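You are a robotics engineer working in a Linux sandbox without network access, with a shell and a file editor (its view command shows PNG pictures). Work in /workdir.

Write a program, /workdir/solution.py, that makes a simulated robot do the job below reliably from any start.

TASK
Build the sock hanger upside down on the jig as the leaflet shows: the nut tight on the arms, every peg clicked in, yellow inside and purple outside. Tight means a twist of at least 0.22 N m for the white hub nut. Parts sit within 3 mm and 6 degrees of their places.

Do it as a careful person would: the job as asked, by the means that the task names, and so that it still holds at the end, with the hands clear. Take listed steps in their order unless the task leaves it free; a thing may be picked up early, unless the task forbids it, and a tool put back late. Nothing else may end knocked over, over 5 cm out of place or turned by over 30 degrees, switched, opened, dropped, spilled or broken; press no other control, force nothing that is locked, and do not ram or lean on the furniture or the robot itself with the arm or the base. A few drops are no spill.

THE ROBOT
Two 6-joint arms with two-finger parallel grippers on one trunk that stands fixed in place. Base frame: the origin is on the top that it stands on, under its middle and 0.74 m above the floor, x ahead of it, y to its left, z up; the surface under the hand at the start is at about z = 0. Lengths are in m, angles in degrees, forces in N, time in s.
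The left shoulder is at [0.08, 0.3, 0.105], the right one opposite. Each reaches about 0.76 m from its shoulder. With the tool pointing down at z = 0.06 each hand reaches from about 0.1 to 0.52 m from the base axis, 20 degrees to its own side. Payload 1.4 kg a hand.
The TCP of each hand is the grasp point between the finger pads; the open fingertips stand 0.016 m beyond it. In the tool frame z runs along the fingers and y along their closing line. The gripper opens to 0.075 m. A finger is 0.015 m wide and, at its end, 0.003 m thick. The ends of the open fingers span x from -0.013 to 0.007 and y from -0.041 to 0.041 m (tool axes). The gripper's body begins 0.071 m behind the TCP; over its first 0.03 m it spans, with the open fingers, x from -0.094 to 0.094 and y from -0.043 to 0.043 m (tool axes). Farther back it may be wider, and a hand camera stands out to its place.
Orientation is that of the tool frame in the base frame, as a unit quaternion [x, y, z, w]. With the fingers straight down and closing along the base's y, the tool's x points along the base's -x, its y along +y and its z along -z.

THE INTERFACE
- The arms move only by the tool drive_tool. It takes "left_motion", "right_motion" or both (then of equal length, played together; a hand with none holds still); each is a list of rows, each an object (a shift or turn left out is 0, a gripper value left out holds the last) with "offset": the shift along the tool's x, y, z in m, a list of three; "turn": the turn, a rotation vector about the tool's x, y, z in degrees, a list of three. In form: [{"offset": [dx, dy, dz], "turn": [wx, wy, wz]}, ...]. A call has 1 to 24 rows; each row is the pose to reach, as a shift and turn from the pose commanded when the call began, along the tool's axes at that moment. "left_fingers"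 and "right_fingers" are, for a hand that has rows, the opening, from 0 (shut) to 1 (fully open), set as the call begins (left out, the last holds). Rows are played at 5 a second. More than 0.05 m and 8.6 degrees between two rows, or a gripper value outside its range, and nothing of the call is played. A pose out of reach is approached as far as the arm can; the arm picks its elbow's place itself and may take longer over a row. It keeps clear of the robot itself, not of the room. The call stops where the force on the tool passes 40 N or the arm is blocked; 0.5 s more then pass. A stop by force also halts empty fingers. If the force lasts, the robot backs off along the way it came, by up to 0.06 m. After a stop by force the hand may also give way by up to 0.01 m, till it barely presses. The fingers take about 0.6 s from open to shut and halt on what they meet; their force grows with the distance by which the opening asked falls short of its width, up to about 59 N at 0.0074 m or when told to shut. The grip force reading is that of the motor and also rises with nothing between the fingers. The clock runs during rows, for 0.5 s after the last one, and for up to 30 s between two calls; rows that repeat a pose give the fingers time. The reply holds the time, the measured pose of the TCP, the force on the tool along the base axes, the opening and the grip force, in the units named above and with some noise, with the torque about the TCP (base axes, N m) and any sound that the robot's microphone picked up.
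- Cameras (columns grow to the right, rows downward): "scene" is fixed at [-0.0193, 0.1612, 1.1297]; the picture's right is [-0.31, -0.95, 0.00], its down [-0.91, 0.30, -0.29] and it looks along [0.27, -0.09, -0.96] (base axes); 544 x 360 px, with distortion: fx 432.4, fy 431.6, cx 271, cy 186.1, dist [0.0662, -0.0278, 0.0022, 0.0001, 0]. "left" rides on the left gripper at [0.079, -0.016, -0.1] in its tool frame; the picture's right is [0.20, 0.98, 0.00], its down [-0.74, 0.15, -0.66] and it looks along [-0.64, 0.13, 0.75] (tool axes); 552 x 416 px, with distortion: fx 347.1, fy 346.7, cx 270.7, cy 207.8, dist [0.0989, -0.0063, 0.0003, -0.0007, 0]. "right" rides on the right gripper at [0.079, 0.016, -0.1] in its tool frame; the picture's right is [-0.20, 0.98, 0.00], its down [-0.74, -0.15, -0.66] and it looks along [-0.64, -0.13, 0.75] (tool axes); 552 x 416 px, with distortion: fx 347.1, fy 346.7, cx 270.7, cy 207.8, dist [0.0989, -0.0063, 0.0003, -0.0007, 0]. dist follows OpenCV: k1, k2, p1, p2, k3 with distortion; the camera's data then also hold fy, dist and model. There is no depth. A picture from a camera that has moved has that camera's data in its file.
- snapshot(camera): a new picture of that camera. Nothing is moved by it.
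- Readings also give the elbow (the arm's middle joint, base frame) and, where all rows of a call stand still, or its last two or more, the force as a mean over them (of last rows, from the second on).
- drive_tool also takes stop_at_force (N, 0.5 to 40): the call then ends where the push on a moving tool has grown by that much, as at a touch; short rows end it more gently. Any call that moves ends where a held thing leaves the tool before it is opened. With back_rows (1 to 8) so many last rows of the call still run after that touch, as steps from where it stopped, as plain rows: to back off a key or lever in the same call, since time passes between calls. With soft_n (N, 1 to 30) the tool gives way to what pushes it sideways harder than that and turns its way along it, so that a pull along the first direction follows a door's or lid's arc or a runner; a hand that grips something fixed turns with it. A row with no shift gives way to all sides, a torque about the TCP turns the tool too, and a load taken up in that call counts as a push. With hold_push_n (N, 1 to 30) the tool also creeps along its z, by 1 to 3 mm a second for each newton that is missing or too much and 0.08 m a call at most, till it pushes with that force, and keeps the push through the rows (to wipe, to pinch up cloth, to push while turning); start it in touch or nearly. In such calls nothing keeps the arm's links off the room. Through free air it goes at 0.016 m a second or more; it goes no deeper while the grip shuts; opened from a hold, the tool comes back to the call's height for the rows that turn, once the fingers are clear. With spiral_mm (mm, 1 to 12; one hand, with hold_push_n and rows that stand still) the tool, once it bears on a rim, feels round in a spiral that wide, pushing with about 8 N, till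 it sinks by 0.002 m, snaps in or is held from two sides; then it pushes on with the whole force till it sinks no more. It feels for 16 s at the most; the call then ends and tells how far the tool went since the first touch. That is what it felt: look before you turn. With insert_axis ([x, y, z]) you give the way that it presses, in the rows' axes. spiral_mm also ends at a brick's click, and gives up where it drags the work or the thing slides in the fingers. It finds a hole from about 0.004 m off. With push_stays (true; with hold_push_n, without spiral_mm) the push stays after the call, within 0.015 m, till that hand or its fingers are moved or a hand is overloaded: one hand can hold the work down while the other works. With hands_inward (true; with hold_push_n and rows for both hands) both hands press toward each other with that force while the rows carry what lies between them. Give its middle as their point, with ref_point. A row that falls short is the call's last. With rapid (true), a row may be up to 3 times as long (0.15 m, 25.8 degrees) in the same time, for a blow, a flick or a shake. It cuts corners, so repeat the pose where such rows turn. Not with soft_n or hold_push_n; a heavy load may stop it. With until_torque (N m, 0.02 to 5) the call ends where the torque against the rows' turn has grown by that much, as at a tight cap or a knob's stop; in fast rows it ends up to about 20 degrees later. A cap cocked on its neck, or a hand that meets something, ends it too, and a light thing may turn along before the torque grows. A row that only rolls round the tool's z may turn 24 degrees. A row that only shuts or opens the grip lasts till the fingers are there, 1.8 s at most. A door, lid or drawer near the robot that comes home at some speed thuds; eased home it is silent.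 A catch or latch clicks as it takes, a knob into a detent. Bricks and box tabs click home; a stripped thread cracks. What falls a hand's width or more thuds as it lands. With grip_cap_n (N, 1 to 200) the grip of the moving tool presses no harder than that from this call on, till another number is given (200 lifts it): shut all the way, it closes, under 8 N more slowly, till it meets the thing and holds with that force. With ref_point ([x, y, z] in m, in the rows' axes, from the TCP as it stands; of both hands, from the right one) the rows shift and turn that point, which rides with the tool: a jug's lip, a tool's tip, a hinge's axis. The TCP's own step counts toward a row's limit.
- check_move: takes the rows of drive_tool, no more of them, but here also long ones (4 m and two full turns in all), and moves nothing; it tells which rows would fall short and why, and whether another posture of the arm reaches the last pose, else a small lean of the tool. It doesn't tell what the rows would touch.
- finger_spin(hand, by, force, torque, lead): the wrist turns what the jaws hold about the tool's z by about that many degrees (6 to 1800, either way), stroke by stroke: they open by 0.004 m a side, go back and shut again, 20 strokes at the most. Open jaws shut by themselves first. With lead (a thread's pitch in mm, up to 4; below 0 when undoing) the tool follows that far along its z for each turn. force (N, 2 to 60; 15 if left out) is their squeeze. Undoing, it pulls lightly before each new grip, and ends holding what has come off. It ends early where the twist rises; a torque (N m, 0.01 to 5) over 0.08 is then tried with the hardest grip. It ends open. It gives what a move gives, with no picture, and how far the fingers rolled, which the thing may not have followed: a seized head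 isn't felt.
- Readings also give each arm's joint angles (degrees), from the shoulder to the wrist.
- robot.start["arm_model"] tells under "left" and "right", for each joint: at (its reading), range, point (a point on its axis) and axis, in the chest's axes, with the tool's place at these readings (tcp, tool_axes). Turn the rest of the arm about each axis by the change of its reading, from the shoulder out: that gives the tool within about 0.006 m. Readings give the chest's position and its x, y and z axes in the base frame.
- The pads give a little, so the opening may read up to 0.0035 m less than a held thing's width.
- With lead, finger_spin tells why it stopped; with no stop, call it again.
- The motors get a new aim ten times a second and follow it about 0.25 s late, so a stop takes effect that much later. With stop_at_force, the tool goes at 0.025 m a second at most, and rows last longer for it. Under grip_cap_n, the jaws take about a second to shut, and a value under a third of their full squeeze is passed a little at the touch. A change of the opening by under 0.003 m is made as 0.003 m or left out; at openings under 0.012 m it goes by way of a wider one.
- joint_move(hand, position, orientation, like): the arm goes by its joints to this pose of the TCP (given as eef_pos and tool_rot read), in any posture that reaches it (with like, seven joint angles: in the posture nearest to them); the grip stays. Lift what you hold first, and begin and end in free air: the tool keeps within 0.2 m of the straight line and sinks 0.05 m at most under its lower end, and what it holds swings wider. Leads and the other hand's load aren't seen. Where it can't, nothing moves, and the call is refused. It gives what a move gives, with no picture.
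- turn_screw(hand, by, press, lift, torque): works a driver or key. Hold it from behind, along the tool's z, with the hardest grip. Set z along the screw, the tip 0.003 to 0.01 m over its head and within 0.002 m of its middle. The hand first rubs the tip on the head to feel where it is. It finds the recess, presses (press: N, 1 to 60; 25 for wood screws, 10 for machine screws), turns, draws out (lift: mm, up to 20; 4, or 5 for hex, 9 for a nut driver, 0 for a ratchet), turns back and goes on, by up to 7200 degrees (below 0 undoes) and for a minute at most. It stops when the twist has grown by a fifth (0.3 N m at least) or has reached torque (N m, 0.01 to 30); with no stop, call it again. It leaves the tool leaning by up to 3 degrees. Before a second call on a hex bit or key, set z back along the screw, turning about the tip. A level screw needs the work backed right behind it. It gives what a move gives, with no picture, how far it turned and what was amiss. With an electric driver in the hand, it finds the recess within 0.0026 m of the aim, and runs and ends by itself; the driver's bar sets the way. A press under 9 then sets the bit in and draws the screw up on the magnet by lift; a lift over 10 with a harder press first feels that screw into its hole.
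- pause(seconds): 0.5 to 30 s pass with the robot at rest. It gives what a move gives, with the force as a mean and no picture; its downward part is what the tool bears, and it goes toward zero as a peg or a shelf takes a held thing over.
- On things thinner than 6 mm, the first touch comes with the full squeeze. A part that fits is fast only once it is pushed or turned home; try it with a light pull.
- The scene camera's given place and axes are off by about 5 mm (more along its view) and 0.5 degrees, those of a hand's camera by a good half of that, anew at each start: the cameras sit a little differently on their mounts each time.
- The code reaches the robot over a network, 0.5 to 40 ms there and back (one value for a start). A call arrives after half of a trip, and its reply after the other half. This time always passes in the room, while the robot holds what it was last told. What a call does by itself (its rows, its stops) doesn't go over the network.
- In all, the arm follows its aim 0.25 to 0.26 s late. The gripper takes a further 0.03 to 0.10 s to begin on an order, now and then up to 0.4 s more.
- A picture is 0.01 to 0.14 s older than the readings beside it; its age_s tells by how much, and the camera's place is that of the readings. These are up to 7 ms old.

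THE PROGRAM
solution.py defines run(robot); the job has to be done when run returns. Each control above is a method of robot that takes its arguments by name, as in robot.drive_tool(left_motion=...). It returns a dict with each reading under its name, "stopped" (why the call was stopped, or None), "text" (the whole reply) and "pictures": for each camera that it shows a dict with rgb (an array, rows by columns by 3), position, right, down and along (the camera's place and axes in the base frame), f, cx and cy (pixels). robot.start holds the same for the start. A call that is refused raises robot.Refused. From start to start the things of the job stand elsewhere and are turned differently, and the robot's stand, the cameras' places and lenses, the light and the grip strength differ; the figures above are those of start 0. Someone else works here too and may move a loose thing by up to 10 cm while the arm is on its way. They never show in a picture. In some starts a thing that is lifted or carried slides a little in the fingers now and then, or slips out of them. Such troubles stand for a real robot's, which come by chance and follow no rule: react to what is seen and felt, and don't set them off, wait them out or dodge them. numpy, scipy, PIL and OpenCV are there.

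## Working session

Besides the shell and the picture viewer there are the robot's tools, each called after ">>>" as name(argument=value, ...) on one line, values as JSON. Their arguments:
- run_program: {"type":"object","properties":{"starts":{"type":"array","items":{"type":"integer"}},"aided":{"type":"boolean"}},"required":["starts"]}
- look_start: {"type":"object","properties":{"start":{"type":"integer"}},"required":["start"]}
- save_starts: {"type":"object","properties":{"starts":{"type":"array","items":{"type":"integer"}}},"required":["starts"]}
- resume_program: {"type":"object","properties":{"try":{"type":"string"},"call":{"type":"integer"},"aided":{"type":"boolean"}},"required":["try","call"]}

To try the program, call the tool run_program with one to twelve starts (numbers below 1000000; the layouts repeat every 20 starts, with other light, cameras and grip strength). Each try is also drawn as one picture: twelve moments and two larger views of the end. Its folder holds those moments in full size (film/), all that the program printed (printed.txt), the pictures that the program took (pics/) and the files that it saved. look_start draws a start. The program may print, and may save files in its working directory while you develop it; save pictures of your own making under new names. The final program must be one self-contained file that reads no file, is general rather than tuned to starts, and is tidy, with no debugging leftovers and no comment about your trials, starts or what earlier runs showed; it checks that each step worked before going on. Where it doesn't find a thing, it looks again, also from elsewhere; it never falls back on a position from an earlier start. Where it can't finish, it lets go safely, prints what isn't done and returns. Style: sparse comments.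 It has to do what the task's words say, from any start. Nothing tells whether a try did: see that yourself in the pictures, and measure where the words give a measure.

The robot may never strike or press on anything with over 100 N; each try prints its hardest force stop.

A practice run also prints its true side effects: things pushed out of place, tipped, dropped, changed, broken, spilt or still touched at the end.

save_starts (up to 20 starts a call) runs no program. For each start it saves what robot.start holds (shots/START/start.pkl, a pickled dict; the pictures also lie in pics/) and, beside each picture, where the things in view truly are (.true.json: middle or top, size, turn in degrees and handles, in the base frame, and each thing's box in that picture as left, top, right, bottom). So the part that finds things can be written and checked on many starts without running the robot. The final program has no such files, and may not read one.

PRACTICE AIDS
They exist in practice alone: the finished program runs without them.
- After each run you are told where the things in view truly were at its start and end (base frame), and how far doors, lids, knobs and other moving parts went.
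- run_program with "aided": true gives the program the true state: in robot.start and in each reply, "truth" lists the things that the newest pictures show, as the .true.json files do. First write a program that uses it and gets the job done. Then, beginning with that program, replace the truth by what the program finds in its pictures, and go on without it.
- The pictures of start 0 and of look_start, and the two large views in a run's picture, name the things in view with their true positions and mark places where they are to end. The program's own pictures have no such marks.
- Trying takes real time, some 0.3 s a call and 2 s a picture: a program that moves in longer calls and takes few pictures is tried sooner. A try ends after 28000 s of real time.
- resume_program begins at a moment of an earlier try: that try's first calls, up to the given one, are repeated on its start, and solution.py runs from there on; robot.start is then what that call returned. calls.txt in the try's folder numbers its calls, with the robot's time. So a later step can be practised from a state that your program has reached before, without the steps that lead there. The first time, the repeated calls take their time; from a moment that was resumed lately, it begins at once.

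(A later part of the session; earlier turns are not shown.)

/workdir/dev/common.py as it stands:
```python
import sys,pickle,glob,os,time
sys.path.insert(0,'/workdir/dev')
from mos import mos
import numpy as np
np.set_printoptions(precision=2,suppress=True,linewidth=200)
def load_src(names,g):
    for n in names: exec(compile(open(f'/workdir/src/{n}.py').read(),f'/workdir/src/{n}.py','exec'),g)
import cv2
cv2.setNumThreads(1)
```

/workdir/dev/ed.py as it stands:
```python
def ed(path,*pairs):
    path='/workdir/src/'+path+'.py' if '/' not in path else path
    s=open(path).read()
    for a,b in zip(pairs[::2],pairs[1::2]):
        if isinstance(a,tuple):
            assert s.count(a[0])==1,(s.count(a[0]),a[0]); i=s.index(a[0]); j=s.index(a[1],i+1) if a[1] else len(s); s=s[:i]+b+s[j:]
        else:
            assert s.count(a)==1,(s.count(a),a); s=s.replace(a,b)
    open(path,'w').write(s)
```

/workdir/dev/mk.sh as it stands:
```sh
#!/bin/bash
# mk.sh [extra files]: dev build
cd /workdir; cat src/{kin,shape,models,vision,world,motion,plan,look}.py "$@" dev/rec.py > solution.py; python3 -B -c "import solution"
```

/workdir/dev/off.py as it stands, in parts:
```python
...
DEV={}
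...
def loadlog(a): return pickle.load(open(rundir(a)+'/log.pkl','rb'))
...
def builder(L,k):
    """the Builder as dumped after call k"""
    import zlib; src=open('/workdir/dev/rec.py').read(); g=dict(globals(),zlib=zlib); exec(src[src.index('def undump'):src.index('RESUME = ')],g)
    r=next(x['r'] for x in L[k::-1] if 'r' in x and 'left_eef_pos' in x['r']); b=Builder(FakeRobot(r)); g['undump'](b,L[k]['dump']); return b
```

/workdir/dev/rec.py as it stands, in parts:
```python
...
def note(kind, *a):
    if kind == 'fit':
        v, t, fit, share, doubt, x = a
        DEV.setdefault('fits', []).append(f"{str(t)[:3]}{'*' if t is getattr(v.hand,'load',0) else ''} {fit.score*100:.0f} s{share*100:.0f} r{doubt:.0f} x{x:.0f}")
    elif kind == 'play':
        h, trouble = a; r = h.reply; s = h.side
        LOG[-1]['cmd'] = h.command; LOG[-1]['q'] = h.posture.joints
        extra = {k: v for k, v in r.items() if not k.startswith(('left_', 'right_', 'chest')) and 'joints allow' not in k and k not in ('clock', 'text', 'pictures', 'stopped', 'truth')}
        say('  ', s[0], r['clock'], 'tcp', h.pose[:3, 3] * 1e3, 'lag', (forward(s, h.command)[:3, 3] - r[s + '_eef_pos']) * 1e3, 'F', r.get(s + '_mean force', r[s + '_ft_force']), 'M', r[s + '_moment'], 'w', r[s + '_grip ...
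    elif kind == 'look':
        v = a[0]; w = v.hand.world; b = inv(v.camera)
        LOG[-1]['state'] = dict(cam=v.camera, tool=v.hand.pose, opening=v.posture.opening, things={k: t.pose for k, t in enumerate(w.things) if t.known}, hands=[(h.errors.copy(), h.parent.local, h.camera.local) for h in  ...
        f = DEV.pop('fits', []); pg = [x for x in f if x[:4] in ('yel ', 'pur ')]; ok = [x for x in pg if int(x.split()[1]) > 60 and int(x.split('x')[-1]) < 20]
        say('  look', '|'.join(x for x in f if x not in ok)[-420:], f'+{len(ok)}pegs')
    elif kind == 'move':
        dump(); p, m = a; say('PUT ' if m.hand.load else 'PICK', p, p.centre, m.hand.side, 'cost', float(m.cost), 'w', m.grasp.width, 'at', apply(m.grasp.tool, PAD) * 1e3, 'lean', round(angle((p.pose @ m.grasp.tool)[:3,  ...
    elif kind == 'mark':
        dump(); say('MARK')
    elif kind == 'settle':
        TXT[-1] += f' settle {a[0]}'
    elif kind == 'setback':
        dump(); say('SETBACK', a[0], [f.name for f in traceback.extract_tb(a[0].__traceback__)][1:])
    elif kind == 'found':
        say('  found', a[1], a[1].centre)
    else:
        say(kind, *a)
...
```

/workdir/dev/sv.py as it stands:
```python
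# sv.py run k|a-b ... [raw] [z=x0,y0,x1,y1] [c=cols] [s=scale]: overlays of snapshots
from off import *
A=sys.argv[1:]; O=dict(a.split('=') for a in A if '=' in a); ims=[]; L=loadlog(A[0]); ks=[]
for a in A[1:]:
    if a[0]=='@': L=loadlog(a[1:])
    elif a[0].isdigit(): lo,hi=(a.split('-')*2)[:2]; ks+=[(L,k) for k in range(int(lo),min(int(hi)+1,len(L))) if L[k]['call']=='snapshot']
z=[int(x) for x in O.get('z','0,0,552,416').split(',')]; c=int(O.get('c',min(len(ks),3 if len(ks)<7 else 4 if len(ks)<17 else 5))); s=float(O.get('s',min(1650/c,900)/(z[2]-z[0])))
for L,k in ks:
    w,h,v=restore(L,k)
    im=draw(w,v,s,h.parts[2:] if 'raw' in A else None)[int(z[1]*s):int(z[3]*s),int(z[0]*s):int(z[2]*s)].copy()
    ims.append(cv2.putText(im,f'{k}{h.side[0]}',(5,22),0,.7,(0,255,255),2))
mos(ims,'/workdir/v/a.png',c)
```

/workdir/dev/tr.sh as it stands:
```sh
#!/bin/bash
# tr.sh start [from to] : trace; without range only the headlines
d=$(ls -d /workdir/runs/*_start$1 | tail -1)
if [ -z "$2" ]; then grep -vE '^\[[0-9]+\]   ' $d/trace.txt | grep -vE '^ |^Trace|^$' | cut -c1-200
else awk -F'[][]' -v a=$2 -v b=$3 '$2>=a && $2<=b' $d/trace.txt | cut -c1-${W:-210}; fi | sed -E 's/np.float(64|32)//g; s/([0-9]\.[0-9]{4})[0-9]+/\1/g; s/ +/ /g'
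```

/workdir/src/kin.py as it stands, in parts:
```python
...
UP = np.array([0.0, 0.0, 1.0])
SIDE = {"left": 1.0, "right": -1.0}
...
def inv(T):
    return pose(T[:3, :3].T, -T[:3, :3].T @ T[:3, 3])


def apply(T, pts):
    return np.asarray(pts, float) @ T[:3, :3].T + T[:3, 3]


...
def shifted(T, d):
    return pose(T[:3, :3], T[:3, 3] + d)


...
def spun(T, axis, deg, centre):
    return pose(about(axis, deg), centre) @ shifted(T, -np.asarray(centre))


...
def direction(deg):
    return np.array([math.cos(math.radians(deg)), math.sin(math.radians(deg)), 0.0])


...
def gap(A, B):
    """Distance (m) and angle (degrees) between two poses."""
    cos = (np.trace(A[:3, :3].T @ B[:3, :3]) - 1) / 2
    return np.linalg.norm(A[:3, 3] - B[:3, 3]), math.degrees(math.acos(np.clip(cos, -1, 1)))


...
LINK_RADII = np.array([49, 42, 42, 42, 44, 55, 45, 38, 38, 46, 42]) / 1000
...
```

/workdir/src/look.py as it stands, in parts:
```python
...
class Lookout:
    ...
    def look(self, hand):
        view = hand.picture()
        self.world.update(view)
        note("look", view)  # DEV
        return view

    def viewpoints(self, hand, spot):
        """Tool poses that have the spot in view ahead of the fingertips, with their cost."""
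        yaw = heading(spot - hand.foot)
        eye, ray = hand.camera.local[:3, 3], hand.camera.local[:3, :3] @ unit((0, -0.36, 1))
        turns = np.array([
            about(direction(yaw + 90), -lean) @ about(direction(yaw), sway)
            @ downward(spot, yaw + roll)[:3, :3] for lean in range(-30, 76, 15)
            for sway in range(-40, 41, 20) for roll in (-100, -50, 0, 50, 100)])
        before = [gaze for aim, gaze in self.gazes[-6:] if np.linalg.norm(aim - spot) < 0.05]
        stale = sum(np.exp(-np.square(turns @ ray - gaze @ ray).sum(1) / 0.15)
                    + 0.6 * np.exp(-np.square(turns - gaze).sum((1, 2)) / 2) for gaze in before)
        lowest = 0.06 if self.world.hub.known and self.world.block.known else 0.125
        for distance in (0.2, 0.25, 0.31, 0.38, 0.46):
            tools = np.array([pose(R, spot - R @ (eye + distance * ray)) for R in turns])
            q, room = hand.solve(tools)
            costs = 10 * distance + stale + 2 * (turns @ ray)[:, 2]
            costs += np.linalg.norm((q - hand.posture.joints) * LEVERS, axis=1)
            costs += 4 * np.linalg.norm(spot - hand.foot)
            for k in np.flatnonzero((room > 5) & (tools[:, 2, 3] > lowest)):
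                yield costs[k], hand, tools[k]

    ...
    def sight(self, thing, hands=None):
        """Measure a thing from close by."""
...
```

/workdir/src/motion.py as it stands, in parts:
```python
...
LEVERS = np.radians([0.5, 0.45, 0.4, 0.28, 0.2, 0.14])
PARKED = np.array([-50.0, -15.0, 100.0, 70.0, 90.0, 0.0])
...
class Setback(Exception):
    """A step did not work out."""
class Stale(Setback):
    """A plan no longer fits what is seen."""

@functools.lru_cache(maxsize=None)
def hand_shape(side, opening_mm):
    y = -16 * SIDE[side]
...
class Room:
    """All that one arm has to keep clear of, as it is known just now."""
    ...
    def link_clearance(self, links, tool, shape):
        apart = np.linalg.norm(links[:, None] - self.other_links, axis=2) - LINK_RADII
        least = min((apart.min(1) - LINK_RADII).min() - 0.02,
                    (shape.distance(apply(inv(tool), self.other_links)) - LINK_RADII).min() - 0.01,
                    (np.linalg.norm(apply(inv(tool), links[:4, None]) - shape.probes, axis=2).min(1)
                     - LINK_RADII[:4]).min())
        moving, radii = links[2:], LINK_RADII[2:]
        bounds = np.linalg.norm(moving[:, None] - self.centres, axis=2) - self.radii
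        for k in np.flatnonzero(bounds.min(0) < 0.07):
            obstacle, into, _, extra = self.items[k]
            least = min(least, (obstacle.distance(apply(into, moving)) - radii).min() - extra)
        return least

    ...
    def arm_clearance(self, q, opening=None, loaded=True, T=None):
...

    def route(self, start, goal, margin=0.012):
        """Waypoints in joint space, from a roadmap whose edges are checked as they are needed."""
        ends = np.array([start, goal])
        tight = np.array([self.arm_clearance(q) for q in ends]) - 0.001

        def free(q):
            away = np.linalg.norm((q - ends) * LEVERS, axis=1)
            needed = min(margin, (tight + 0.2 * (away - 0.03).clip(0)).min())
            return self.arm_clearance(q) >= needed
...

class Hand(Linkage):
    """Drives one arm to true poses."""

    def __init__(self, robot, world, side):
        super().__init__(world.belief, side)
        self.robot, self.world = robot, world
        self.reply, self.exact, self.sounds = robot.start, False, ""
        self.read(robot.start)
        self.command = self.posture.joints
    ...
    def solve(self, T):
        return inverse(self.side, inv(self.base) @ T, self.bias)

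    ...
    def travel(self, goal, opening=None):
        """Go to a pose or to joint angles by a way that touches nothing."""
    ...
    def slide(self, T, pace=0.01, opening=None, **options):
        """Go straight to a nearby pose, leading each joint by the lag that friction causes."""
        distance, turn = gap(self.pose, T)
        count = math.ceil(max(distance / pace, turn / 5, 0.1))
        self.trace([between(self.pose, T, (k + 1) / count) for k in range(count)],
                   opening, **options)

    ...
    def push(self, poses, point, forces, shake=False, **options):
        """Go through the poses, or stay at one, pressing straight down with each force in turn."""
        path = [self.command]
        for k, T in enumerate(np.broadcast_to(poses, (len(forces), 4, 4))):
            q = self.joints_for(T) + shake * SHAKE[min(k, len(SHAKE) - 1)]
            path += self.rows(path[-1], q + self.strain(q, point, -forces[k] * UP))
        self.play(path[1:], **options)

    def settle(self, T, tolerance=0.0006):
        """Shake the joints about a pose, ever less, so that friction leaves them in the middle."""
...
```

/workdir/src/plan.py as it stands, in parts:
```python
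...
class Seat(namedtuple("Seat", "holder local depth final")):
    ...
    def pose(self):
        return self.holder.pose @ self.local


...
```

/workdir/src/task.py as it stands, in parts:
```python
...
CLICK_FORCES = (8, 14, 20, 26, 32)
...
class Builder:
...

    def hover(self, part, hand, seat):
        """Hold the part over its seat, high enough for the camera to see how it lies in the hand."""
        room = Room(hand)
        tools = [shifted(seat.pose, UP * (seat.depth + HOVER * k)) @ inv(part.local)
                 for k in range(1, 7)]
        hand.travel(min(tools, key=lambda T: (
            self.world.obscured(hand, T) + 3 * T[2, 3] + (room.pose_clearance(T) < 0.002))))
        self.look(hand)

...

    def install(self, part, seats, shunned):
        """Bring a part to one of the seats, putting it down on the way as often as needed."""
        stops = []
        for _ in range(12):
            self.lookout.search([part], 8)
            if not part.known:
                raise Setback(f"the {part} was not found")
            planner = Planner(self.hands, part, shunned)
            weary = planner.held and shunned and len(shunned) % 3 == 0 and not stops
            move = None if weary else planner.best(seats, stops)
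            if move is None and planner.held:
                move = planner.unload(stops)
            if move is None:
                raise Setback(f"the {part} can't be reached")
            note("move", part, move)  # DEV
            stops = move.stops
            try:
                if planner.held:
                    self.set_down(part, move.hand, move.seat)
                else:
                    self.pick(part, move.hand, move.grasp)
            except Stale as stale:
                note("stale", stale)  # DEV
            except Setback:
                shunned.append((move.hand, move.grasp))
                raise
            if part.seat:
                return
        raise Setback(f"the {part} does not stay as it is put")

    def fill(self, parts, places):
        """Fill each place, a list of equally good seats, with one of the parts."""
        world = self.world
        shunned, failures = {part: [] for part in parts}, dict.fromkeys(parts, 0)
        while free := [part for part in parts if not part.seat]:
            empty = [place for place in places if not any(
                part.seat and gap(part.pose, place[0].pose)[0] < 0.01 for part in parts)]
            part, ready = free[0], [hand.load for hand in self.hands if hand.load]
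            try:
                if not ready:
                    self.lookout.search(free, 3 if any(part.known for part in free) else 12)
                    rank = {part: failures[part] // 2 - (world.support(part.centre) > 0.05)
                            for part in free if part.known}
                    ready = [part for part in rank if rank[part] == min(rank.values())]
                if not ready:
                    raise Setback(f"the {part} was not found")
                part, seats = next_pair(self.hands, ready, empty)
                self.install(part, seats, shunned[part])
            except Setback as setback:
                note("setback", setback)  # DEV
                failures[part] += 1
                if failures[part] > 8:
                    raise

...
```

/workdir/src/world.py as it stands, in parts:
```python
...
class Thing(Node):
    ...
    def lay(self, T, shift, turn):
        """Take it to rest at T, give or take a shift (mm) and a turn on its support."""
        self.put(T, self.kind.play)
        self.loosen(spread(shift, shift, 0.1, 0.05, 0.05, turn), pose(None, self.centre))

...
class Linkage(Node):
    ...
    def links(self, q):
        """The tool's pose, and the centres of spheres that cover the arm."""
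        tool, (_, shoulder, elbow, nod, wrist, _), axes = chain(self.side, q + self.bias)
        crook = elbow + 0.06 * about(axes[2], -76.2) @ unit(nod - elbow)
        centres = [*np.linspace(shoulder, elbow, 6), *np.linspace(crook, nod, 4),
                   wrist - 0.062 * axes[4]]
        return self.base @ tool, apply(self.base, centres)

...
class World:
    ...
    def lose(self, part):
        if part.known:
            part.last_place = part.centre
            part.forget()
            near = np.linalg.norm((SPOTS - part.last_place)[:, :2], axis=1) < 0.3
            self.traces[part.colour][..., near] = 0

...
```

```bash
cd /workdir/dev && python3 - <<'E'
from ed import ed
ed('motion',('    def route(self','class Hand'),'''    def route(self, start, goal):
        """Waypoints in joint space; the way may be as tight as its ends only near to them."""
        ends = np.array([start, goal])
        tight = np.array([self.arm_clearance(q) for q in ends]) - 0.001

        def passable(a, b, margin=0.012):
            count = math.ceil(span(b - a) / 0.012) + 1
            order = np.argsort(np.arange(1, count + 1) * 0.618034 % 1) + 0.5
            return all(self.arm_clearance(q)
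                       >= min(margin, (tight + 0.2 * (span(q - ends) - 0.03).clip(0)).min())
                       for q in a + np.outer(order / count, b - a))

        if passable(start, goal):
            return [goal]
        return self._hop(ends, passable) or self._burrow(ends, passable)

    def _hop(self, ends, passable):
        """The shortest way through a roadmap whose edges are checked as they are needed."""
        nodes = np.array([*ends, *(q for end in ends for q in self._detours(end, 42)
                                   if passable(q, q))])
        lengths, checked = span(nodes[:, None] - nodes) + 0.05, set()
        for _ in range(600):
            cost, before = dijkstra(lengths, indices=1, return_predecessors=True)
            if np.isinf(cost[0]):
                break
            path = [0]
            while path[-1] != 1:
                path.append(before[path[-1]])
            for a, b in zip(path, path[1:]):
                if (a, b) not in checked and not passable(nodes[a], nodes[b]):
                    lengths[a, b] = lengths[b, a] = 0
                    break
                checked.add((a, b))
            else:
                return list(nodes[path[1:]])
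        return None

    def _burrow(self, ends, passable):
        """A way through narrows, from random trees of short steps that grow until they meet."""
        trees = [[[end]] for end in ends]
        aims = [q for end in ends for q in self._detours(end, 900)]
        for aim in self.hand.world.rng.permutation(aims):
            reached = []
            for tree in trees:
                path = tree[span([branch[-1] for branch in tree] - aim).argmin()]
                for q in np.linspace(path[-1], aim, int(span(aim - path[-1]) / 0.02) + 2)[1:]:
                    if not passable(path[-1], q, 0.006):
                        break
                    tree.append(path := [*path, q])
                else:
                    reached.append(path)
            if len(reached) == 2:
                return reached[0][1:] + reached[1][-2::-1]
        raise Setback("no clear way")

    def _detours(self, q, count):
        hand, rng = self.hand, self.hand.world.rng
        tool = hand.links(q)[0]
        out = direction(-SIDE[hand.side] * q[0])
        poses = [shifted(tool, d * way) for d in (0.02, 0.05, 0.1) for way in (UP, -tool[:3, 2])]
        poses += [shifted(tool, (0.04 + yaw % 60 / 700) * direction(yaw) + z * UP)
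                  for yaw in range(0, 360, 30) for z in (0.01, 0.1)]
        for k in range(count):
            size = rng.uniform(0.2, 1) * (k < 30 or k % 2)
            T = spun(tool, np.cross(out, UP), size * rng.uniform(-10, 45), tool[:3, 3])
            T = spun(T, UP, rng.normal(0, 40) * (k > 30), tool[:3, 3])
            poses.append(shifted(T, size * 0.17 * UP + rng.normal(0, 0.04, 3) * (1, 1, size)))
        joints, room = hand.solve(np.array(poses))
        tucked = [(q[0], *arm, 90, roll) for arm in ((-10, 100, 65), (5, 80, 60), (0, 75, 40))
                  for roll in (q[5], 0)]
        return [*np.array(tucked), *joints[room > 2]][:count]


''','''@functools.lru_cache(maxsize=None)
def hand_shape''','''def span(turns):
    """About how far the hand goes when the joints turn by so much."""
    return np.linalg.norm(turns * LEVERS, axis=-1)


@functools.lru_cache(maxsize=None)
def hand_shape''','''                     - LINK_RADII[:4]).min())''','''                     - LINK_RADII[:4] - (0.03, 0.015, 0, 0)).min())''')
ed('look','np.linalg.norm((q - hand.posture.joints) * LEVERS, axis=1)','span(q - hand.posture.joints)')
ed('task','''    def hover(self''','''    def drag(self, part, hand, start, shift):
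        """Press on a part with the shut fingertips and draw it along the table."""
        planned = part.pose
        hand.travel(shifted(start, 0.02 * UP), 0.0)
        self.look(hand)
        if not part.known or gap(part.pose, planned)[0] > 0.008:
            raise Stale(f"the {part} lies otherwise than thought")
        tip = apply(start, (0, 0, 0.016))
        start = shifted(start, apply(part.pose @ inv(planned), tip) - tip)
        hand.settle(shifted(start, 0.008 * UP), 0.0015)
        shares = np.r_[[0] * 5, np.arange(0, 1, 0.005 / np.linalg.norm(shift)), [1] * 5]
        forces = DRAG_FORCE * np.interp(range(len(shares)), np.r_[0, 4, -4, -1] % len(shares),
                                        (0, 1, 1, 0))
        try:
            hand.push([shifted(start, share * shift) for share in shares], tip + shift / 2, forces)
        finally:
            part.lay(shifted(part.pose, (hand.pose - start)[:3, 3] * (1, 1, 0)), 10, 15)
            self.world.lose(part)
            hand.slide(shifted(hand.pose, 0.02 * UP))
        self.look(hand)

    def hover(self''',
'''    def install(self, part, seats, shunned):''','''    def install(self, part, seats, shunned, may_drag):''',
'''            if move is None:
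                raise Setback(f"the {part} can't be reached")
''','''            elif move is None:
                drag = may_drag and planner.drag()
                note("drag", drag and drag[2:])  # DEV
                if drag:
                    with contextlib.suppress(Stale):
                        self.drag(part, drag.hand, drag.start, drag.shift)
                    continue
                part.clearest = 0.0
                self.sight(part)
            if move is None:
                raise Setback(f"the {part} can't be reached")
''','self.install(part, seats, shunned[part])','self.install(part, seats, shunned[part], failures[part] > 1)')
E
sed -i "s/    elif kind == 'mark':/    elif kind == 'drag':\n        dump(); say('DRAG', *a)\n    elif kind == 'mark':/" rec.py
cat > p3.py <<'E'
from off import *
import time
np.set_printoptions(precision=3,suppress=True,linewidth=200)
L=loadlog('022:0'); b=builder(L,231); h=b.hands[0]; r=Room(h); print(r.arm_clearance(h.posture.joints))
for _ in range(3):
    t=time.time()
    try: print(len(r.route(h.posture.joints,PARKED)))
    except Setback as e: print(e)
    print(time.time()-t)
E
python3 p3.py; ./mk.sh src/task.py
```

```text
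0.005786552543227574
110
1.4842233657836914
103
1.7852153778076172
84
1.9706368446350098
```

```bash
cd /workdir/dev && python3 - <<'E'
from ed import ed
ed('motion','''        path = [self.command]
        for k, T in enumerate(np.broadcast_to''','''        path, point = [self.command], apply(inv(self.pose), point)
        for k, T in enumerate(np.broadcast_to''','self.strain(q, point, -forces[k] * UP))','self.strain(q, apply(T, point), -forces[k] * UP))',
'def strain(self, q, point, force, torque=(0, 0, 0)):','def strain(self, q, point, force):','np.degrees(J.T @ np.r_[force, torque])','np.degrees(J[:3].T @ force)')
ed('task','''        tip = apply(start, (0, 0, 0.016))
        start = shifted(start, apply(part.pose @ inv(planned), tip) - tip)
''','''        start = pose(start[:3, :3], apply(part.pose @ inv(planned), start[:3, 3]))
''','''            hand.push([shifted(start, share * shift) for share in shares], tip + shift / 2, forces)
''','''            hand.push([shifted(start, share * shift) for share in shares],
                      apply(hand.pose, (0, 0, 0.016)), forces)
''','CLICK_FORCES = (8, 14, 20, 26, 32)','DRAG_FORCE, CLICK_FORCES = 3, (8, 14, 20, 26, 32)')
E
./mk.sh src/task.py
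```

```text
(no output)
```

>>> run_program(starts=[6,9,5,0,4,2])

```text
start 6: the program ran to its end; ended at 1444 s after 570 calls; force stops 0; side effects: dryer arm on the floor; picture: runs/023_start6/film.png
truly, at the start (base frame, m): hanger hub middle [0.184, -0.183, 0.041], turned 32.0 degrees; hanger arm middle [0.276, 0.284, 0.008], turned 27.0 degrees; hanger arm middle [0.624, 0.404, 0.008], turned -35.0 degrees; hanger arm middle [0.328, 0.415, 0.008], turned 124.0 degrees; hanger arm middle [0.534, 0.553, 0.008], turned 26.0 degrees; hanger arm middle [0.678, 0.3, 0.008], turned -154.0 degrees; hanger arm middle [0.773, 0.269, 0.008], turned -128.0 degrees; white hub nut middle [0.213, -0.233, 0.011], turned -131.0 degrees; yellow hanger peg middle [0.203, 0.094, 0.037], turned -135.0 degrees; yellow hanger peg middle [0.202, 0.025, 0.037], turned -135.0 degrees; yellow hanger peg middle [0.132, 0.023, 0.037], turned -135.0 degrees; yellow hanger peg middle [0.131, -0.046, 0.037], turned -135.0 degrees; yellow hanger peg middle [0.235, -0.009, 0.037], turned -135.0 degrees; yellow hanger peg middle [0.2, -0.045, 0.037], turned -135.0 degrees; purple hanger peg middle [0.168, 0.059, 0.037], turned -135.0 degrees; purple hanger peg middle [0.097, -0.012, 0.037], turned -135.0 degrees
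truly, at the end (base frame, m): hanger hub middle [0.452, 0.184, 0.062], turned 45.0 degrees; hanger arm middle [0.396, 0.13, 0.078], turned -136.0 degrees; hanger arm middle [0.526, 0.163, 0.078], turned -16.0 degrees; hanger arm middle [0.433, 0.258, 0.078], turned 104.0 degrees; hanger arm middle [0.507, 0.237, 0.078], turned 44.0 degrees; hanger arm middle [0.377, 0.204, 0.078], turned 164.0 degrees; white hub nut middle [0.213, -0.233, 0.011], turned -131.0 degrees; yellow hanger peg middle [0.203, 0.094, 0.037], turned -135.0 degrees; yellow hanger peg middle [0.202, 0.025, 0.037], turned -135.0 degrees; yellow hanger peg middle [0.132, 0.023, 0.037], turned -135.0 degrees; yellow hanger peg middle [0.131, -0.046, 0.037], turned -135.0 degrees; yellow hanger peg middle [0.235, -0.009, 0.037], turned -135.0 degrees; yellow hanger peg middle [0.2, -0.045, 0.037], turned -135.0 degrees; purple hanger peg middle [0.168, 0.059, 0.037], turned -135.0 degrees; purple hanger peg middle [0.097, -0.012, 0.037], turned -135.0 degrees; purple hanger peg middle [0.237, 0.06, 0.037], turned -135.0 degrees
Stopped: the arm was not found.
Not done: 1 x nut not mounted, 1 x arm not mounted, 6 x yellow peg not mounted, 6 x purple peg not mounted, nut not tight
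cpu 491

start 9: the program ran to its end; ended at 1657 s after 696 calls; force stops 0; side effects: dryer arm on the floor; picture: runs/023_start9/film.png
truly, at the start (base frame, m): hanger hub middle [0.183, -0.238, 0.041], turned 47.0 degrees; hanger arm middle [0.533, 0.587, 0.008], turned 167.0 degrees; hanger arm middle [0.643, 0.494, 0.008], turned -110.0 degrees; hanger arm middle [0.622, 0.308, 0.008], turned 139.0 degrees; hanger arm middle [0.335, 0.501, 0.008], turned 108.0 degrees; hanger arm middle [0.725, 0.23, 0.008], turned -141.0 degrees; hanger arm middle [0.782, 0.352, 0.008], turned 55.0 degrees; white hub nut middle [0.086, -0.146, 0.011], turned -43.0 degrees; yellow hanger peg middle [0.203, 0.094, 0.037], turned -135.0 degrees; yellow hanger peg middle [0.202, 0.025, 0.037], turned -135.0 degrees; yellow hanger peg middle [0.132, 0.023, 0.037], turned -135.0 degrees; yellow hanger peg middle [0.131, -0.046, 0.037], turned -135.0 degrees; yellow hanger peg middle [0.235, -0.009, 0.037], turned -135.0 degrees; purple hanger peg middle [0.168, 0.059, 0.037], turned -135.0 degrees; purple hanger peg middle [0.237, 0.06, 0.037], turned -135.0 degrees; purple hanger peg middle [0.166, -0.011, 0.037], turned -135.0 degrees
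truly, at the end (base frame, m): hanger hub middle [0.452, 0.184, 0.062], turned 45.0 degrees; hanger arm middle [0.397, 0.13, 0.078], turned -136.0 degrees; hanger arm middle [0.507, 0.237, 0.078], turned 43.0 degrees; hanger arm middle [0.378, 0.205, 0.078], turned 164.0 degrees; hanger arm middle [0.433, 0.258, 0.078], turned 104.0 degrees; hanger arm middle [0.527, 0.164, 0.078], turned -15.0 degrees; white hub nut middle [0.086, -0.146, 0.011], turned -43.0 degrees; yellow hanger peg middle [0.203, 0.094, 0.037], turned -135.0 degrees; yellow hanger peg middle [0.202, 0.025, 0.037], turned -135.0 degrees; yellow hanger peg middle [0.132, 0.023, 0.037], turned -135.0 degrees; yellow hanger peg middle [0.131, -0.046, 0.037], turned -135.0 degrees; yellow hanger peg middle [0.235, -0.009, 0.037], turned -135.0 degrees; purple hanger peg middle [0.168, 0.059, 0.037], turned -135.0 degrees; purple hanger peg middle [0.237, 0.06, 0.037], turned -135.0 degrees; purple hanger peg middle [0.166, -0.011, 0.037], turned -135.0 degrees; purple hanger peg middle [0.271, 0.026, 0.037], turned -135.0 degrees
Stopped: the arm was not found.
Not done: 1 x nut not mounted, 1 x arm not mounted, 6 x yellow peg not mounted, 6 x purple peg not mounted, nut not tight
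cpu 388

start 5: the program ran to its end; ended at 561 s after 282 calls; force stops 0; side effects: none; picture: runs/023_start5/film.png
truly, at the start (base frame, m): hanger hub middle [0.395, -0.145, 0.056], turned -90.0 degrees; hanger arm middle [0.134, 0.287, 0.008], turned -96.0 degrees; hanger arm middle [0.105, 0.43, 0.008], turned 164.0 degrees; hanger arm middle [0.456, 0.228, 0.008], turned 80.0 degrees; hanger arm middle [0.492, 0.422, 0.008], turned -166.0 degrees; hanger arm middle [0.39, 0.458, 0.008], turned -94.0 degrees; white hub nut middle [0.439, -0.283, 0.011], turned 136.0 degrees; yellow hanger peg middle [0.225, -0.19, 0.037], turned -90.0 degrees; yellow hanger peg middle [0.177, -0.24, 0.037], turned -90.0 degrees; yellow hanger peg middle [0.225, -0.29, 0.037], turned -90.0 degrees; yellow hanger peg middle [0.273, -0.19, 0.037], turned -90.0 degrees; yellow hanger peg middle [0.273, -0.24, 0.037], turned -90.0 degrees; purple hanger peg middle [0.177, -0.19, 0.037], turned -90.0 degrees; purple hanger peg middle [0.177, -0.29, 0.037], turned -90.0 degrees; purple hanger peg middle [0.225, -0.14, 0.037], turned -90.0 degrees; purple hanger peg middle [0.225, -0.24, 0.037], turned -90.0 degrees
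truly, at the end (base frame, m): hanger hub middle [0.29, 0.1, 0.062], turned -91.0 degrees; hanger arm middle [0.134, 0.287, 0.008], turned -96.0 degrees; hanger arm middle [0.357, 0.139, 0.078], turned 30.0 degrees; hanger arm middle [0.356, 0.061, 0.078], turned -30.0 degrees; hanger arm middle [0.224, 0.063, 0.078], turned -150.0 degrees; hanger arm middle [0.224, 0.14, 0.078], turned 150.0 degrees; hanger arm middle [0.291, 0.177, 0.078], turned 89.0 degrees; white hub nut middle [0.439, -0.283, 0.011], turned 136.0 degrees; yellow hanger peg middle [0.177, -0.14, 0.037], turned -90.0 degrees; yellow hanger peg middle [0.225, -0.19, 0.037], turned -90.0 degrees; yellow hanger peg middle [0.177, -0.24, 0.037], turned -90.0 degrees; yellow hanger peg middle [0.225, -0.29, 0.037], turned -90.0 degrees; yellow hanger peg middle [0.273, -0.19, 0.037], turned -90.0 degrees; yellow hanger peg middle [0.273, -0.24, 0.037], turned -90.0 degrees; purple hanger peg middle [0.177, -0.19, 0.037], turned -90.0 degrees; purple hanger peg middle [0.177, -0.29, 0.037], turned -90.0 degrees
Stopped: the arm can't be reached.
Not done: 1 x nut not mounted, 1 x arm not mounted, 6 x yellow peg not mounted, 6 x purple peg not mounted, nut not tight
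cpu 118

start 0: the program ran to its end; ended at 5956 s after 2567 calls; force stops 2, the hardest at 47 N; side effects: none; picture: runs/023_start0/film.png
truly, at the start (base frame, m): hanger hub middle [0.376, -0.387, 0.029], turned 163.0 degrees; hanger arm middle [0.1, 0.109, 0.008], turned 26.0 degrees; hanger arm middle [0.329, 0.235, 0.008], turned 178.0 degrees; hanger arm middle [0.3, 0.304, 0.008], turned -22.0 degrees; hanger arm middle [0.316, 0.483, 0.008], turned 88.0 degrees; hanger arm middle [0.494, 0.342, 0.008], turned -86.0 degrees; hanger arm middle [0.172, 0.302, 0.008], turned 54.0 degrees; white hub nut middle [0.504, 0.048, 0.011], turned 153.0 degrees; yellow hanger peg middle [0.227, -0.19, 0.037], turned -90.0 degrees; yellow hanger peg middle [0.275, -0.24, 0.037], turned -90.0 degrees; yellow hanger peg middle [0.227, -0.29, 0.037], turned -90.0 degrees; yellow hanger peg middle [0.275, -0.34, 0.037], turned -90.0 degrees; yellow hanger peg middle [0.323, -0.24, 0.037], turned -90.0 degrees; yellow hanger peg middle [0.323, -0.29, 0.037], turned -90.0 degrees; purple hanger peg middle [0.227, -0.24, 0.037], turned -90.0 degrees; purple hanger peg middle [0.227, -0.34, 0.037], turned -90.0 degrees
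truly, at the end (base frame, m): hanger hub middle [0.34, 0.051, 0.062], turned -90.0 degrees; hanger arm middle [0.338, 0.127, 0.078], turned 93.0 degrees; hanger arm middle [0.272, 0.087, 0.078], turned 153.0 degrees; hanger arm middle [0.342, -0.025, 0.078], turned -88.0 degrees; hanger arm middle [0.406, 0.009, 0.078], turned -34.0 degrees; hanger arm middle [0.274, 0.01, 0.078], turned -148.0 degrees; hanger arm middle [0.406, 0.088, 0.078], turned 30.0 degrees; white hub nut middle [0.34, 0.051, 0.096], turned 105.0 degrees; yellow hanger peg middle [0.314, -0.304, 0.022], turned 98.0 degrees; yellow hanger peg middle [0.215, -0.584, 0.008], turned -169.0 degrees; yellow hanger peg middle [0.263, 0.477, 0.006], turned 82.0 degrees; yellow hanger peg middle [0.272, 0.009, 0.106], turned -147.0 degrees; yellow hanger peg middle [0.342, -0.029, 0.106], turned -88.0 degrees; yellow hanger peg middle [0.269, 0.088, 0.106], turned -27.0 degrees; purple hanger peg middle [0.227, -0.24, 0.037], turned -90.0 degrees; purple hanger peg middle [0.227, -0.34, 0.037], turned -90.0 degrees
Stopped: the yellow peg does not go in.
Not done: 3 x yellow peg not mounted, 6 x purple peg not mounted
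cpu 1669

start 4: the program ran to its end; ended at 1731 s after 968 calls; force stops 0; side effects: none; picture: runs/023_start4/film.png
truly, at the start (base frame, m): hanger hub middle [0.434, -0.271, 0.041], turned -78.0 degrees; hanger arm middle [0.282, 0.274, 0.008], turned 119.0 degrees; hanger arm middle [0.124, 0.215, 0.008], turned 90.0 degrees; hanger arm middle [0.506, 0.335, 0.008], turned -169.0 degrees; hanger arm middle [0.44, 0.242, 0.008], turned 1.0 degrees; hanger arm middle [0.381, 0.455, 0.008], turned 10.0 degrees; white hub nut middle [0.65, -0.242, 0.011], turned -3.0 degrees; yellow hanger peg middle [0.277, -0.19, 0.037], turned -90.0 degrees; yellow hanger peg middle [0.325, -0.24, 0.037], turned -90.0 degrees; yellow hanger peg middle [0.277, -0.29, 0.037], turned -90.0 degrees; yellow hanger peg middle [0.325, -0.34, 0.037], turned -90.0 degrees; yellow hanger peg middle [0.373, -0.24, 0.037], turned -90.0 degrees; yellow hanger peg middle [0.373, -0.29, 0.037], turned -90.0 degrees; purple hanger peg middle [0.277, -0.24, 0.037], turned -90.0 degrees; purple hanger peg middle [0.277, -0.34, 0.037], turned -90.0 degrees; purple hanger peg middle [0.325, -0.19, 0.037], turned -90.0 degrees
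truly, at the end (base frame, m): hanger hub middle [0.391, 0.049, 0.062], turned -90.0 degrees; hanger arm middle [0.39, 0.125, 0.078], turned 91.0 degrees; hanger arm middle [0.457, 0.089, 0.078], turned 31.0 degrees; hanger arm middle [0.325, 0.01, 0.078], turned -148.0 degrees; hanger arm middle [0.325, 0.088, 0.078], turned 150.0 degrees; hanger arm middle [0.457, 0.01, 0.078], turned -31.0 degrees; hanger arm middle [0.388, -0.027, 0.078], turned -93.0 degrees; white hub nut middle [0.391, 0.049, 0.096], turned 12.0 degrees; yellow hanger peg middle [0.39, 0.129, 0.106], turned -89.0 degrees; yellow hanger peg middle [0.323, 0.008, 0.106], turned -150.0 degrees; yellow hanger peg middle [0.388, -0.03, 0.106], turned -92.0 degrees; yellow hanger peg middle [0.459, 0.09, 0.106], turned 32.0 degrees; yellow hanger peg middle [0.322, 0.089, 0.106], turned -29.0 degrees; yellow hanger peg middle [0.46, 0.008, 0.106], turned -31.0 degrees; purple hanger peg middle [0.389, 0.175, 0.106], turned -89.0 degrees; purple hanger peg middle [0.386, -0.076, 0.107], turned 87.0 degrees
The sock hanger is built.
cpu 122

start 2: the program ran to its end; ended at 1656 s after 942 calls; force stops 0; side effects: none; picture: runs/023_start2/film.png
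truly, at the start (base frame, m): hanger hub middle [0.495, -0.245, 0.056], turned -90.0 degrees; hanger arm middle [0.245, 0.248, 0.008], turned 80.0 degrees; hanger arm middle [0.215, 0.014, 0.008], turned -140.0 degrees; hanger arm middle [0.438, 0.224, 0.008], turned 135.0 degrees; hanger arm middle [0.353, 0.213, 0.008], turned 80.0 degrees; hanger arm middle [0.443, 0.415, 0.008], turned 16.0 degrees; hanger arm middle [0.573, 0.316, 0.008], turned -111.0 degrees; white hub nut middle [0.459, -0.44, 0.011], turned 70.0 degrees; yellow hanger peg middle [0.277, -0.24, 0.037], turned -90.0 degrees; yellow hanger peg middle [0.325, -0.29, 0.037], turned -90.0 degrees; yellow hanger peg middle [0.277, -0.34, 0.037], turned -90.0 degrees; yellow hanger peg middle [0.325, -0.39, 0.037], turned -90.0 degrees; yellow hanger peg middle [0.373, -0.29, 0.037], turned -90.0 degrees; yellow hanger peg middle [0.373, -0.34, 0.037], turned -90.0 degrees; purple hanger peg middle [0.277, -0.29, 0.037], turned -90.0 degrees; purple hanger peg middle [0.277, -0.39, 0.037], turned -90.0 degrees
truly, at the end (base frame, m): hanger hub middle [0.39, 0.0, 0.062], turned -90.0 degrees; hanger arm middle [0.455, 0.04, 0.078], turned 33.0 degrees; hanger arm middle [0.391, -0.076, 0.078], turned -89.0 degrees; hanger arm middle [0.323, 0.037, 0.078], turned 151.0 degrees; hanger arm middle [0.388, 0.077, 0.078], turned 92.0 degrees; hanger arm middle [0.457, -0.037, 0.078], turned -28.0 degrees; hanger arm middle [0.325, -0.04, 0.078], turned -148.0 degrees; white hub nut middle [0.39, 0.0, 0.096], turned 130.0 degrees; yellow hanger peg middle [0.32, 0.039, 0.106], turned -28.0 degrees; yellow hanger peg middle [0.46, -0.038, 0.106], turned -28.0 degrees; yellow hanger peg middle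 [0.391, -0.08, 0.106], turned 92.0 degrees; yellow hanger peg middle [0.457, 0.042, 0.107], turned 36.0 degrees; yellow hanger peg middle [0.322, -0.041, 0.106], turned 33.0 degrees; yellow hanger peg middle [0.388, 0.08, 0.106], turned -89.0 degrees; purple hanger peg middle [0.387, 0.126, 0.106], turned -88.0 degrees; purple hanger peg middle [0.496, 0.067, 0.106], turned 32.0 degrees
The sock hanger is built.
cpu 92
```

```bash
cd /workdir/dev; ./tr.sh 6 | grep -v "search\|gripped\|down 0" | cut -c1-170 | head -60
```

```text
[52] tray 0.7226
[52] leaflet 21.25 8.685
[76] PICK hub [ 0.19 -0.18 0.04] right cost 13.07 w 0.0111 at [30.31 17.5 5.5 ] lean 51 35 to [ 0.28 -0.14 0.03] tilt 140 55 False cpu 38
[89] PUT hub [ 0.19 -0.18 0.05] right cost 8.572 w 0.0111 at [30.07 17.04 5.66] lean 51 35 to [ 0.27 -0.14 0.03] tilt 140 55 False cpu 44
[99] PICK hub [ 0.26 -0.15 0.03] left cost 4.006 w 0.0155 at [ 0. 0. 28.] lean 28 30 to [0.45 0.18 0.07] tilt 55 0 True cpu 51
[104] stale the hub lies otherwise than thought
[104] PICK hub [ 0.26 -0.14 0.03] left cost 4.039 w 0.0155 at [ 0. 0. 28.] lean 41 20 to [0.46 0.18 0.07] tilt 55 0 True cpu 53
[117] PUT hub [ 0.26 -0.14 0.04] left cost 2.305 w 0.0144 at [-0.32 -0.55 28.03] lean 40 20 to [0.46 0.18 0.07] tilt 54 0 True cpu 56
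[135] seated hub [-0.01 0.19 1.43] 0.4891
[142] PICK arm [0.54 0.55 0.01] left cost 2 w 0.014 at [40. 0. 14.95] lean 20 20 to [0.47 0.2 0.07] tilt 0 0 True cpu 60
[155] PUT arm [0.54 0.55 0.02] left cost 1.476 w 0.0129 at [38.88 -0.16 14.43] lean 19 20 to [0.47 0.2 0.07] tilt 0 0 True cpu 60
[159] slip 0.6203 0.7026 ((0.0010), 0.1986)
[169] seated arm [-0.31 0.09 -1.2 ] 0.2801
[169] DRAG False
[172] SETBACK the arm can't be reached ['install']
[172] DRAG False
[174] SETBACK the arm can't be reached ['install']
[174] PICK arm [0.33 0.42 0.01] left cost 1.751 w 0.014 at [56. 0. 12.77] lean 10 10 to [0.45 0.21 0.07] tilt 0 0 True cpu 65
[187] PUT arm [0.33 0.42 0.02] left cost 1.238 w 0.0133 at [55.77 0.01 12.33] lean 10 10 to [0.45 0.21 0.07] tilt 0 0 True cpu 66
[199] seated arm [-0.86 0.41 0.07] 0.4564
[199] PICK arm [0.28 0.28 0.01] left cost 1.662 w 0.014 at [40. 0. 12.4] lean 0 0 to [0.44 0.17 0.07] tilt 0 0 True cpu 66
[213] PUT arm [0.28 0.29 0.02] left cost 1.352 w 0.0129 at [38.86 -0.18 12.43] lean 1 1 to [0.44 0.17 0.07] tilt 0 0 True cpu 67
[216] slip 0.5242 0.8101 ((0.0017), 4.6594)
[216] stale the arm has slid in the fingers
[216] PUT arm [0.4 0.13 0.1 ] left cost 1.878 w 0.0129 at [38.17 -0.15 13.77] lean 1 4 to [0.44 0.17 0.07] tilt 5 0 True cpu 68
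[227] seated arm [-0.72 -0.25 -0.3 ] 0.0364
[227] PICK arm [0.63 0.4 0.01] left cost 3.562 w 0.014 at [40. 0. 15.67] lean 30 30 to [0.48 0.18 0.07] tilt 0 0 True cpu 69
[241] PUT arm [0.63 0.4 0.02] left cost 1.309 w 0.0133 at [38.91 -0.14 14.49] lean 30 30 to [0.48 0.18 0.07] tilt 0 0 True cpu 70
[253] seated arm [ 0.52 -0.25 -1. ] 0.0579
[253] PICK arm [0.68 0.3 0.01] left cost 13.49 w 0.0145 at [ 2.48 -0. 17.18] lean 47 47 to [0.48 0.49 0. ] tilt 0 0 False cpu 74
[267] SETBACK the grip on the arm failed ['install', 'pick']
[267] DRAG False
[271] gone arm 0.0
[271] SETBACK the arm can't be reached ['install']
[273] DRAG None
[275] SETBACK the arm can't be reached ['install']
[275] DRAG (array([-0.06, 0.06, 0. ]), (13.5262))
[287] DRAG (array([-0.01, 0.01, 0. ]), (18.2551))
[299] DRAG None
[301] SETBACK the arm can't be reached ['install']
[301] PICK arm [0.66 0.38 0.01] left cost 5.28 w 0.014 at [76. 0. 16.] lean 40 40 to [0.43 0.19 0.07] tilt 0 0 True cpu 91
[309] stale the arm lies otherwise than thought
[315] PICK arm [0.63 0.4 0.01] left cost 3.666 w 0.014 at [76. 0. 15.67] lean 30 30 to [0.43 0.19 0.07] tilt 0 0 True cpu 94
[328] PUT arm [0.63 0.4 0.02] left cost 1.283 w 0.0133 at [76. 0.11 15.83] lean 30 30 to [0.43 0.19 0.07] tilt 0 0 True cpu 95
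[342] seated arm [-0.36 -0.65 -0. ] 0.3502
[342] DRAG (array([-0.14, 0.14, 0. ]), (10.2082))
[357] DRAG (array([-0.17, 0.1 , 0. ]), (1.3559))
[370] DRAG (array([-0.16, -0.04, 0. ]), (-10.0397))
[384] DRAG (array([-0.06, 0.1 , 0. ]), (-9.7937))
[393] DRAG (array([-0.14, 0.14, 0. ]), (-10.0615))
[401] DRAG (array([ 0.13, -0.13, 0. ]), (-10.0708))
[408] DRAG (array([-0.05, 0.09, 0. ]), (-9.8266))
[410] PICK arm [0.35 0.44 0.01] left cost 6.656 w 0.014 at [40. 0. 12.4] lean 0 0 to [0.36 0.47 0. ] tilt 0 0 False cpu 253
[413] stale the arm lies otherwise than thought
[413] DRAG (array([-0.05, 0.09, 0. ]), (-9.8118))
[421] DRAG (array([-0.06, 0.06, 0. ]), (-9.8331))
[428] DRAG (array([ 0.08, -0.08, 0. ]), (-9.9440))
[439] DRAG (array([-0.1, 0.1, 0. ]), (-10.0181))
[447] SETBACK the arm does not stay as it is put ['install']
[447] DRAG (array([ 0.08, -0.08, 0. ]), (-9.9396))
```

View /workdir/runs/023_start6/film.png

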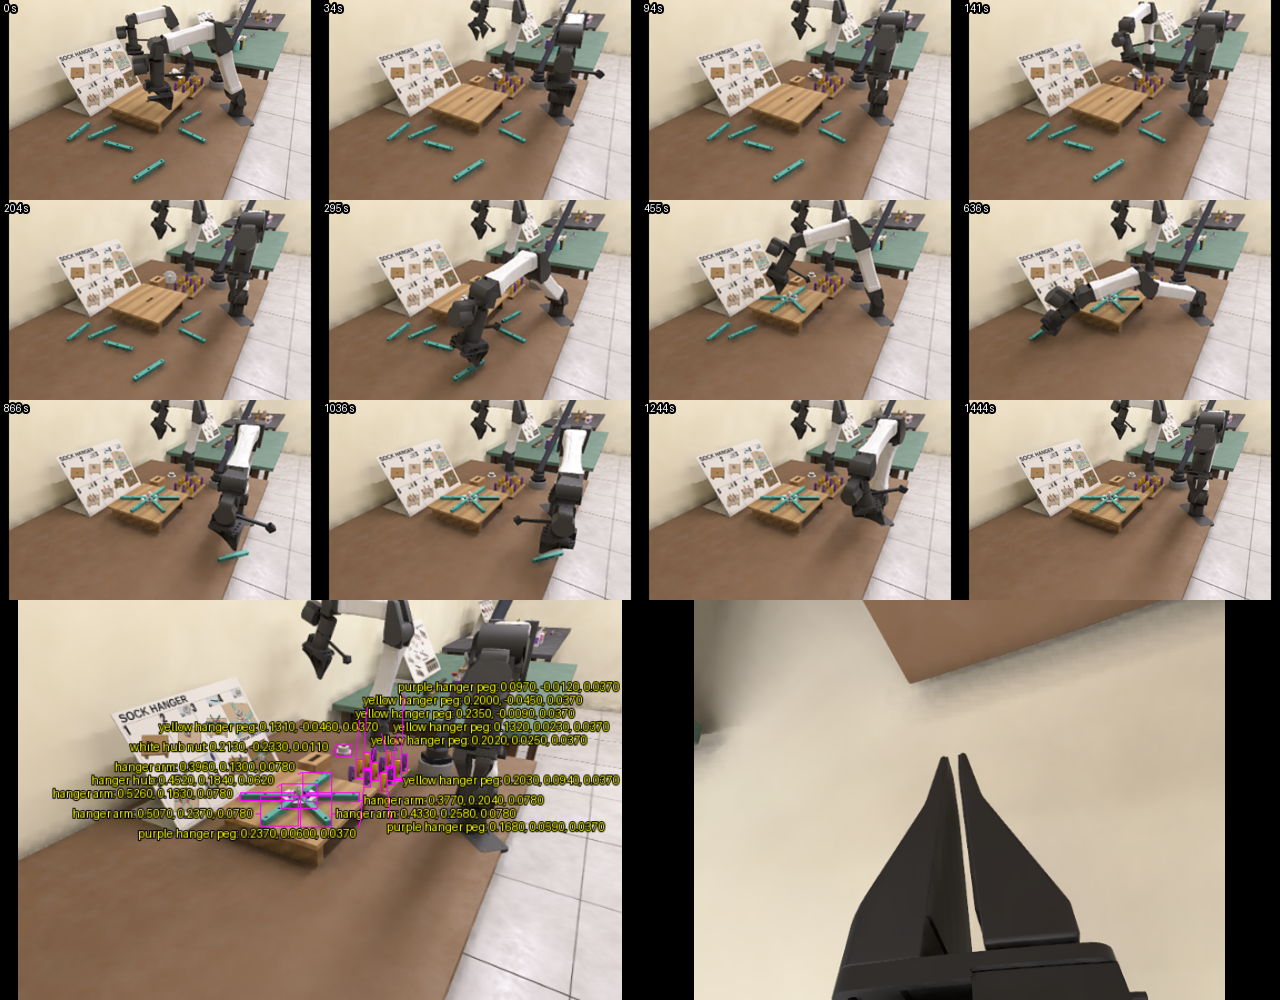

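```bash
cd /workdir/dev && ls -l --time-style=+%H:%M ../runs/023_start*/log.pkl | awk '{print $5,$6,$7}'; python3 sv.py 023:6 342-372 410-413 c=4 ; ./tr.sh 9 | grep -v "search\|gripped\|down 0" | cut -c1-170 | sed -n '3,200p' | awk 'NR>14' | head -32
```

```text
251358206 11:07 ../runs/023_start0/log.pkl
87536617 09:51 ../runs/023_start2/log.pkl
97351191 09:52 ../runs/023_start4/log.pkl
39277409 09:26 ../runs/023_start5/log.pkl
70487626 09:42 ../runs/023_start6/log.pkl
92016709 09:43 ../runs/023_start9/log.pkl
[191] DRAG False
[193] SETBACK the arm can't be reached ['install']
[193] DRAG False
[195] SETBACK the arm can't be reached ['install']
[195] PICK arm [0.64 0.49 0.01] left cost 13.29 w 0.014 at [43.21 -0. 16.61] lean 39 39 to [0.4 0.57 0. ] tilt 0 0 False cpu 93
[209] PUT arm [0.64 0.49 0.02] left cost 8.393 w 0.0132 at [39.44 0.28 16.74] lean 39 39 to [0.4 0.56 0. ] tilt 3 0 False cpu 94
[218] PICK arm [0.43 0.51 0.01] left cost 2.612 w 0.014 at [56. 0. 14.95] lean 20 20 to [0.47 0.2 0.07] tilt 0 0 True cpu 95
[232] PUT arm [0.43 0.51 0.02] left cost 1.406 w 0.0133 at [55.35 -0.08 14.87] lean 20 20 to [0.47 0.2 0.07] tilt 0 0 True cpu 96
[246] seated arm [ 0.67 0.11 -1.31] 0.2382
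[246] PICK arm [0.34 0.5 0.01] left cost 1.702 w 0.014 at [56. 0. 12.4] lean 0 0 to [0.45 0.21 0.07] tilt 0 0 True cpu 99
[260] PUT arm [0.34 0.5 0.02] left cost 1.467 w 0.0133 at [54.14 -0.19 12.07] lean 0 1 to [0.45 0.21 0.07] tilt 0 0 True cpu 100
[271] seated arm [-0.77 0.86 -1.69] 0.3145
[271] PICK arm [0.53 0.59 0.01] left cost 4.303 w 0.014 at [40. 0. 15.67] lean 30 30 to [0.43 0.17 0.07] tilt 0 0 True cpu 101
[286] PUT arm [0.54 0.59 0.02] left cost 2.394 w 0.013 at [39.15 0.12 16.74] lean 30 30 to [0.43 0.17 0.07] tilt 0 0 True cpu 102
[297] seated arm [-2.08 -2.34 -0.1 ] 1.833
[297] DRAG False
[300] SETBACK the arm can't be reached ['install']
[300] PICK arm [0.62 0.31 0.01] left cost 3.178 w 0.014 at [56. 0. 15.67] lean 30 30 to [0.43 0.19 0.07] tilt 0 0 True cpu 105
[313] PUT arm [0.62 0.31 0.02] left cost 1.278 w 0.0134 at [55.52 0.23 16.09] lean 30 30 to [0.43 0.19 0.07] tilt 0 0 True cpu 106
[325] seated arm [-0.61 0.25 0.18] 0.3206
[325] DRAG (array([-0.14, 0.14, 0. ]), (4.0855))
[342] DRAG (array([-0.14, 0.14, 0. ]), (7.8376))
[351] DRAG (array([-0.14, 0.14, 0. ]), (7.8379))
[359] DRAG (array([-0.14, 0.14, 0. ]), (1.4606))
[370] DRAG (array([-0.18, 0. , 0. ]), (-9.9396))
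[378] DRAG (array([-0.05, 0.09, 0. ]), (-9.5615))
[380] DRAG (array([-0.05, 0.09, 0. ]), (-9.5743))
[382] DRAG (array([-0.05, 0.09, 0. ]), (-9.5696))
[389] DRAG (array([-0.07, 0.07, 0. ]), (-9.7174))
[399] DRAG (array([-0.08, 0.04, 0. ]), (-9.7428))
[434] SETBACK the arm was not found ['install']
[442] DRAG (array([-0.17, 0.1 , 0. ]), (3.2829))
```

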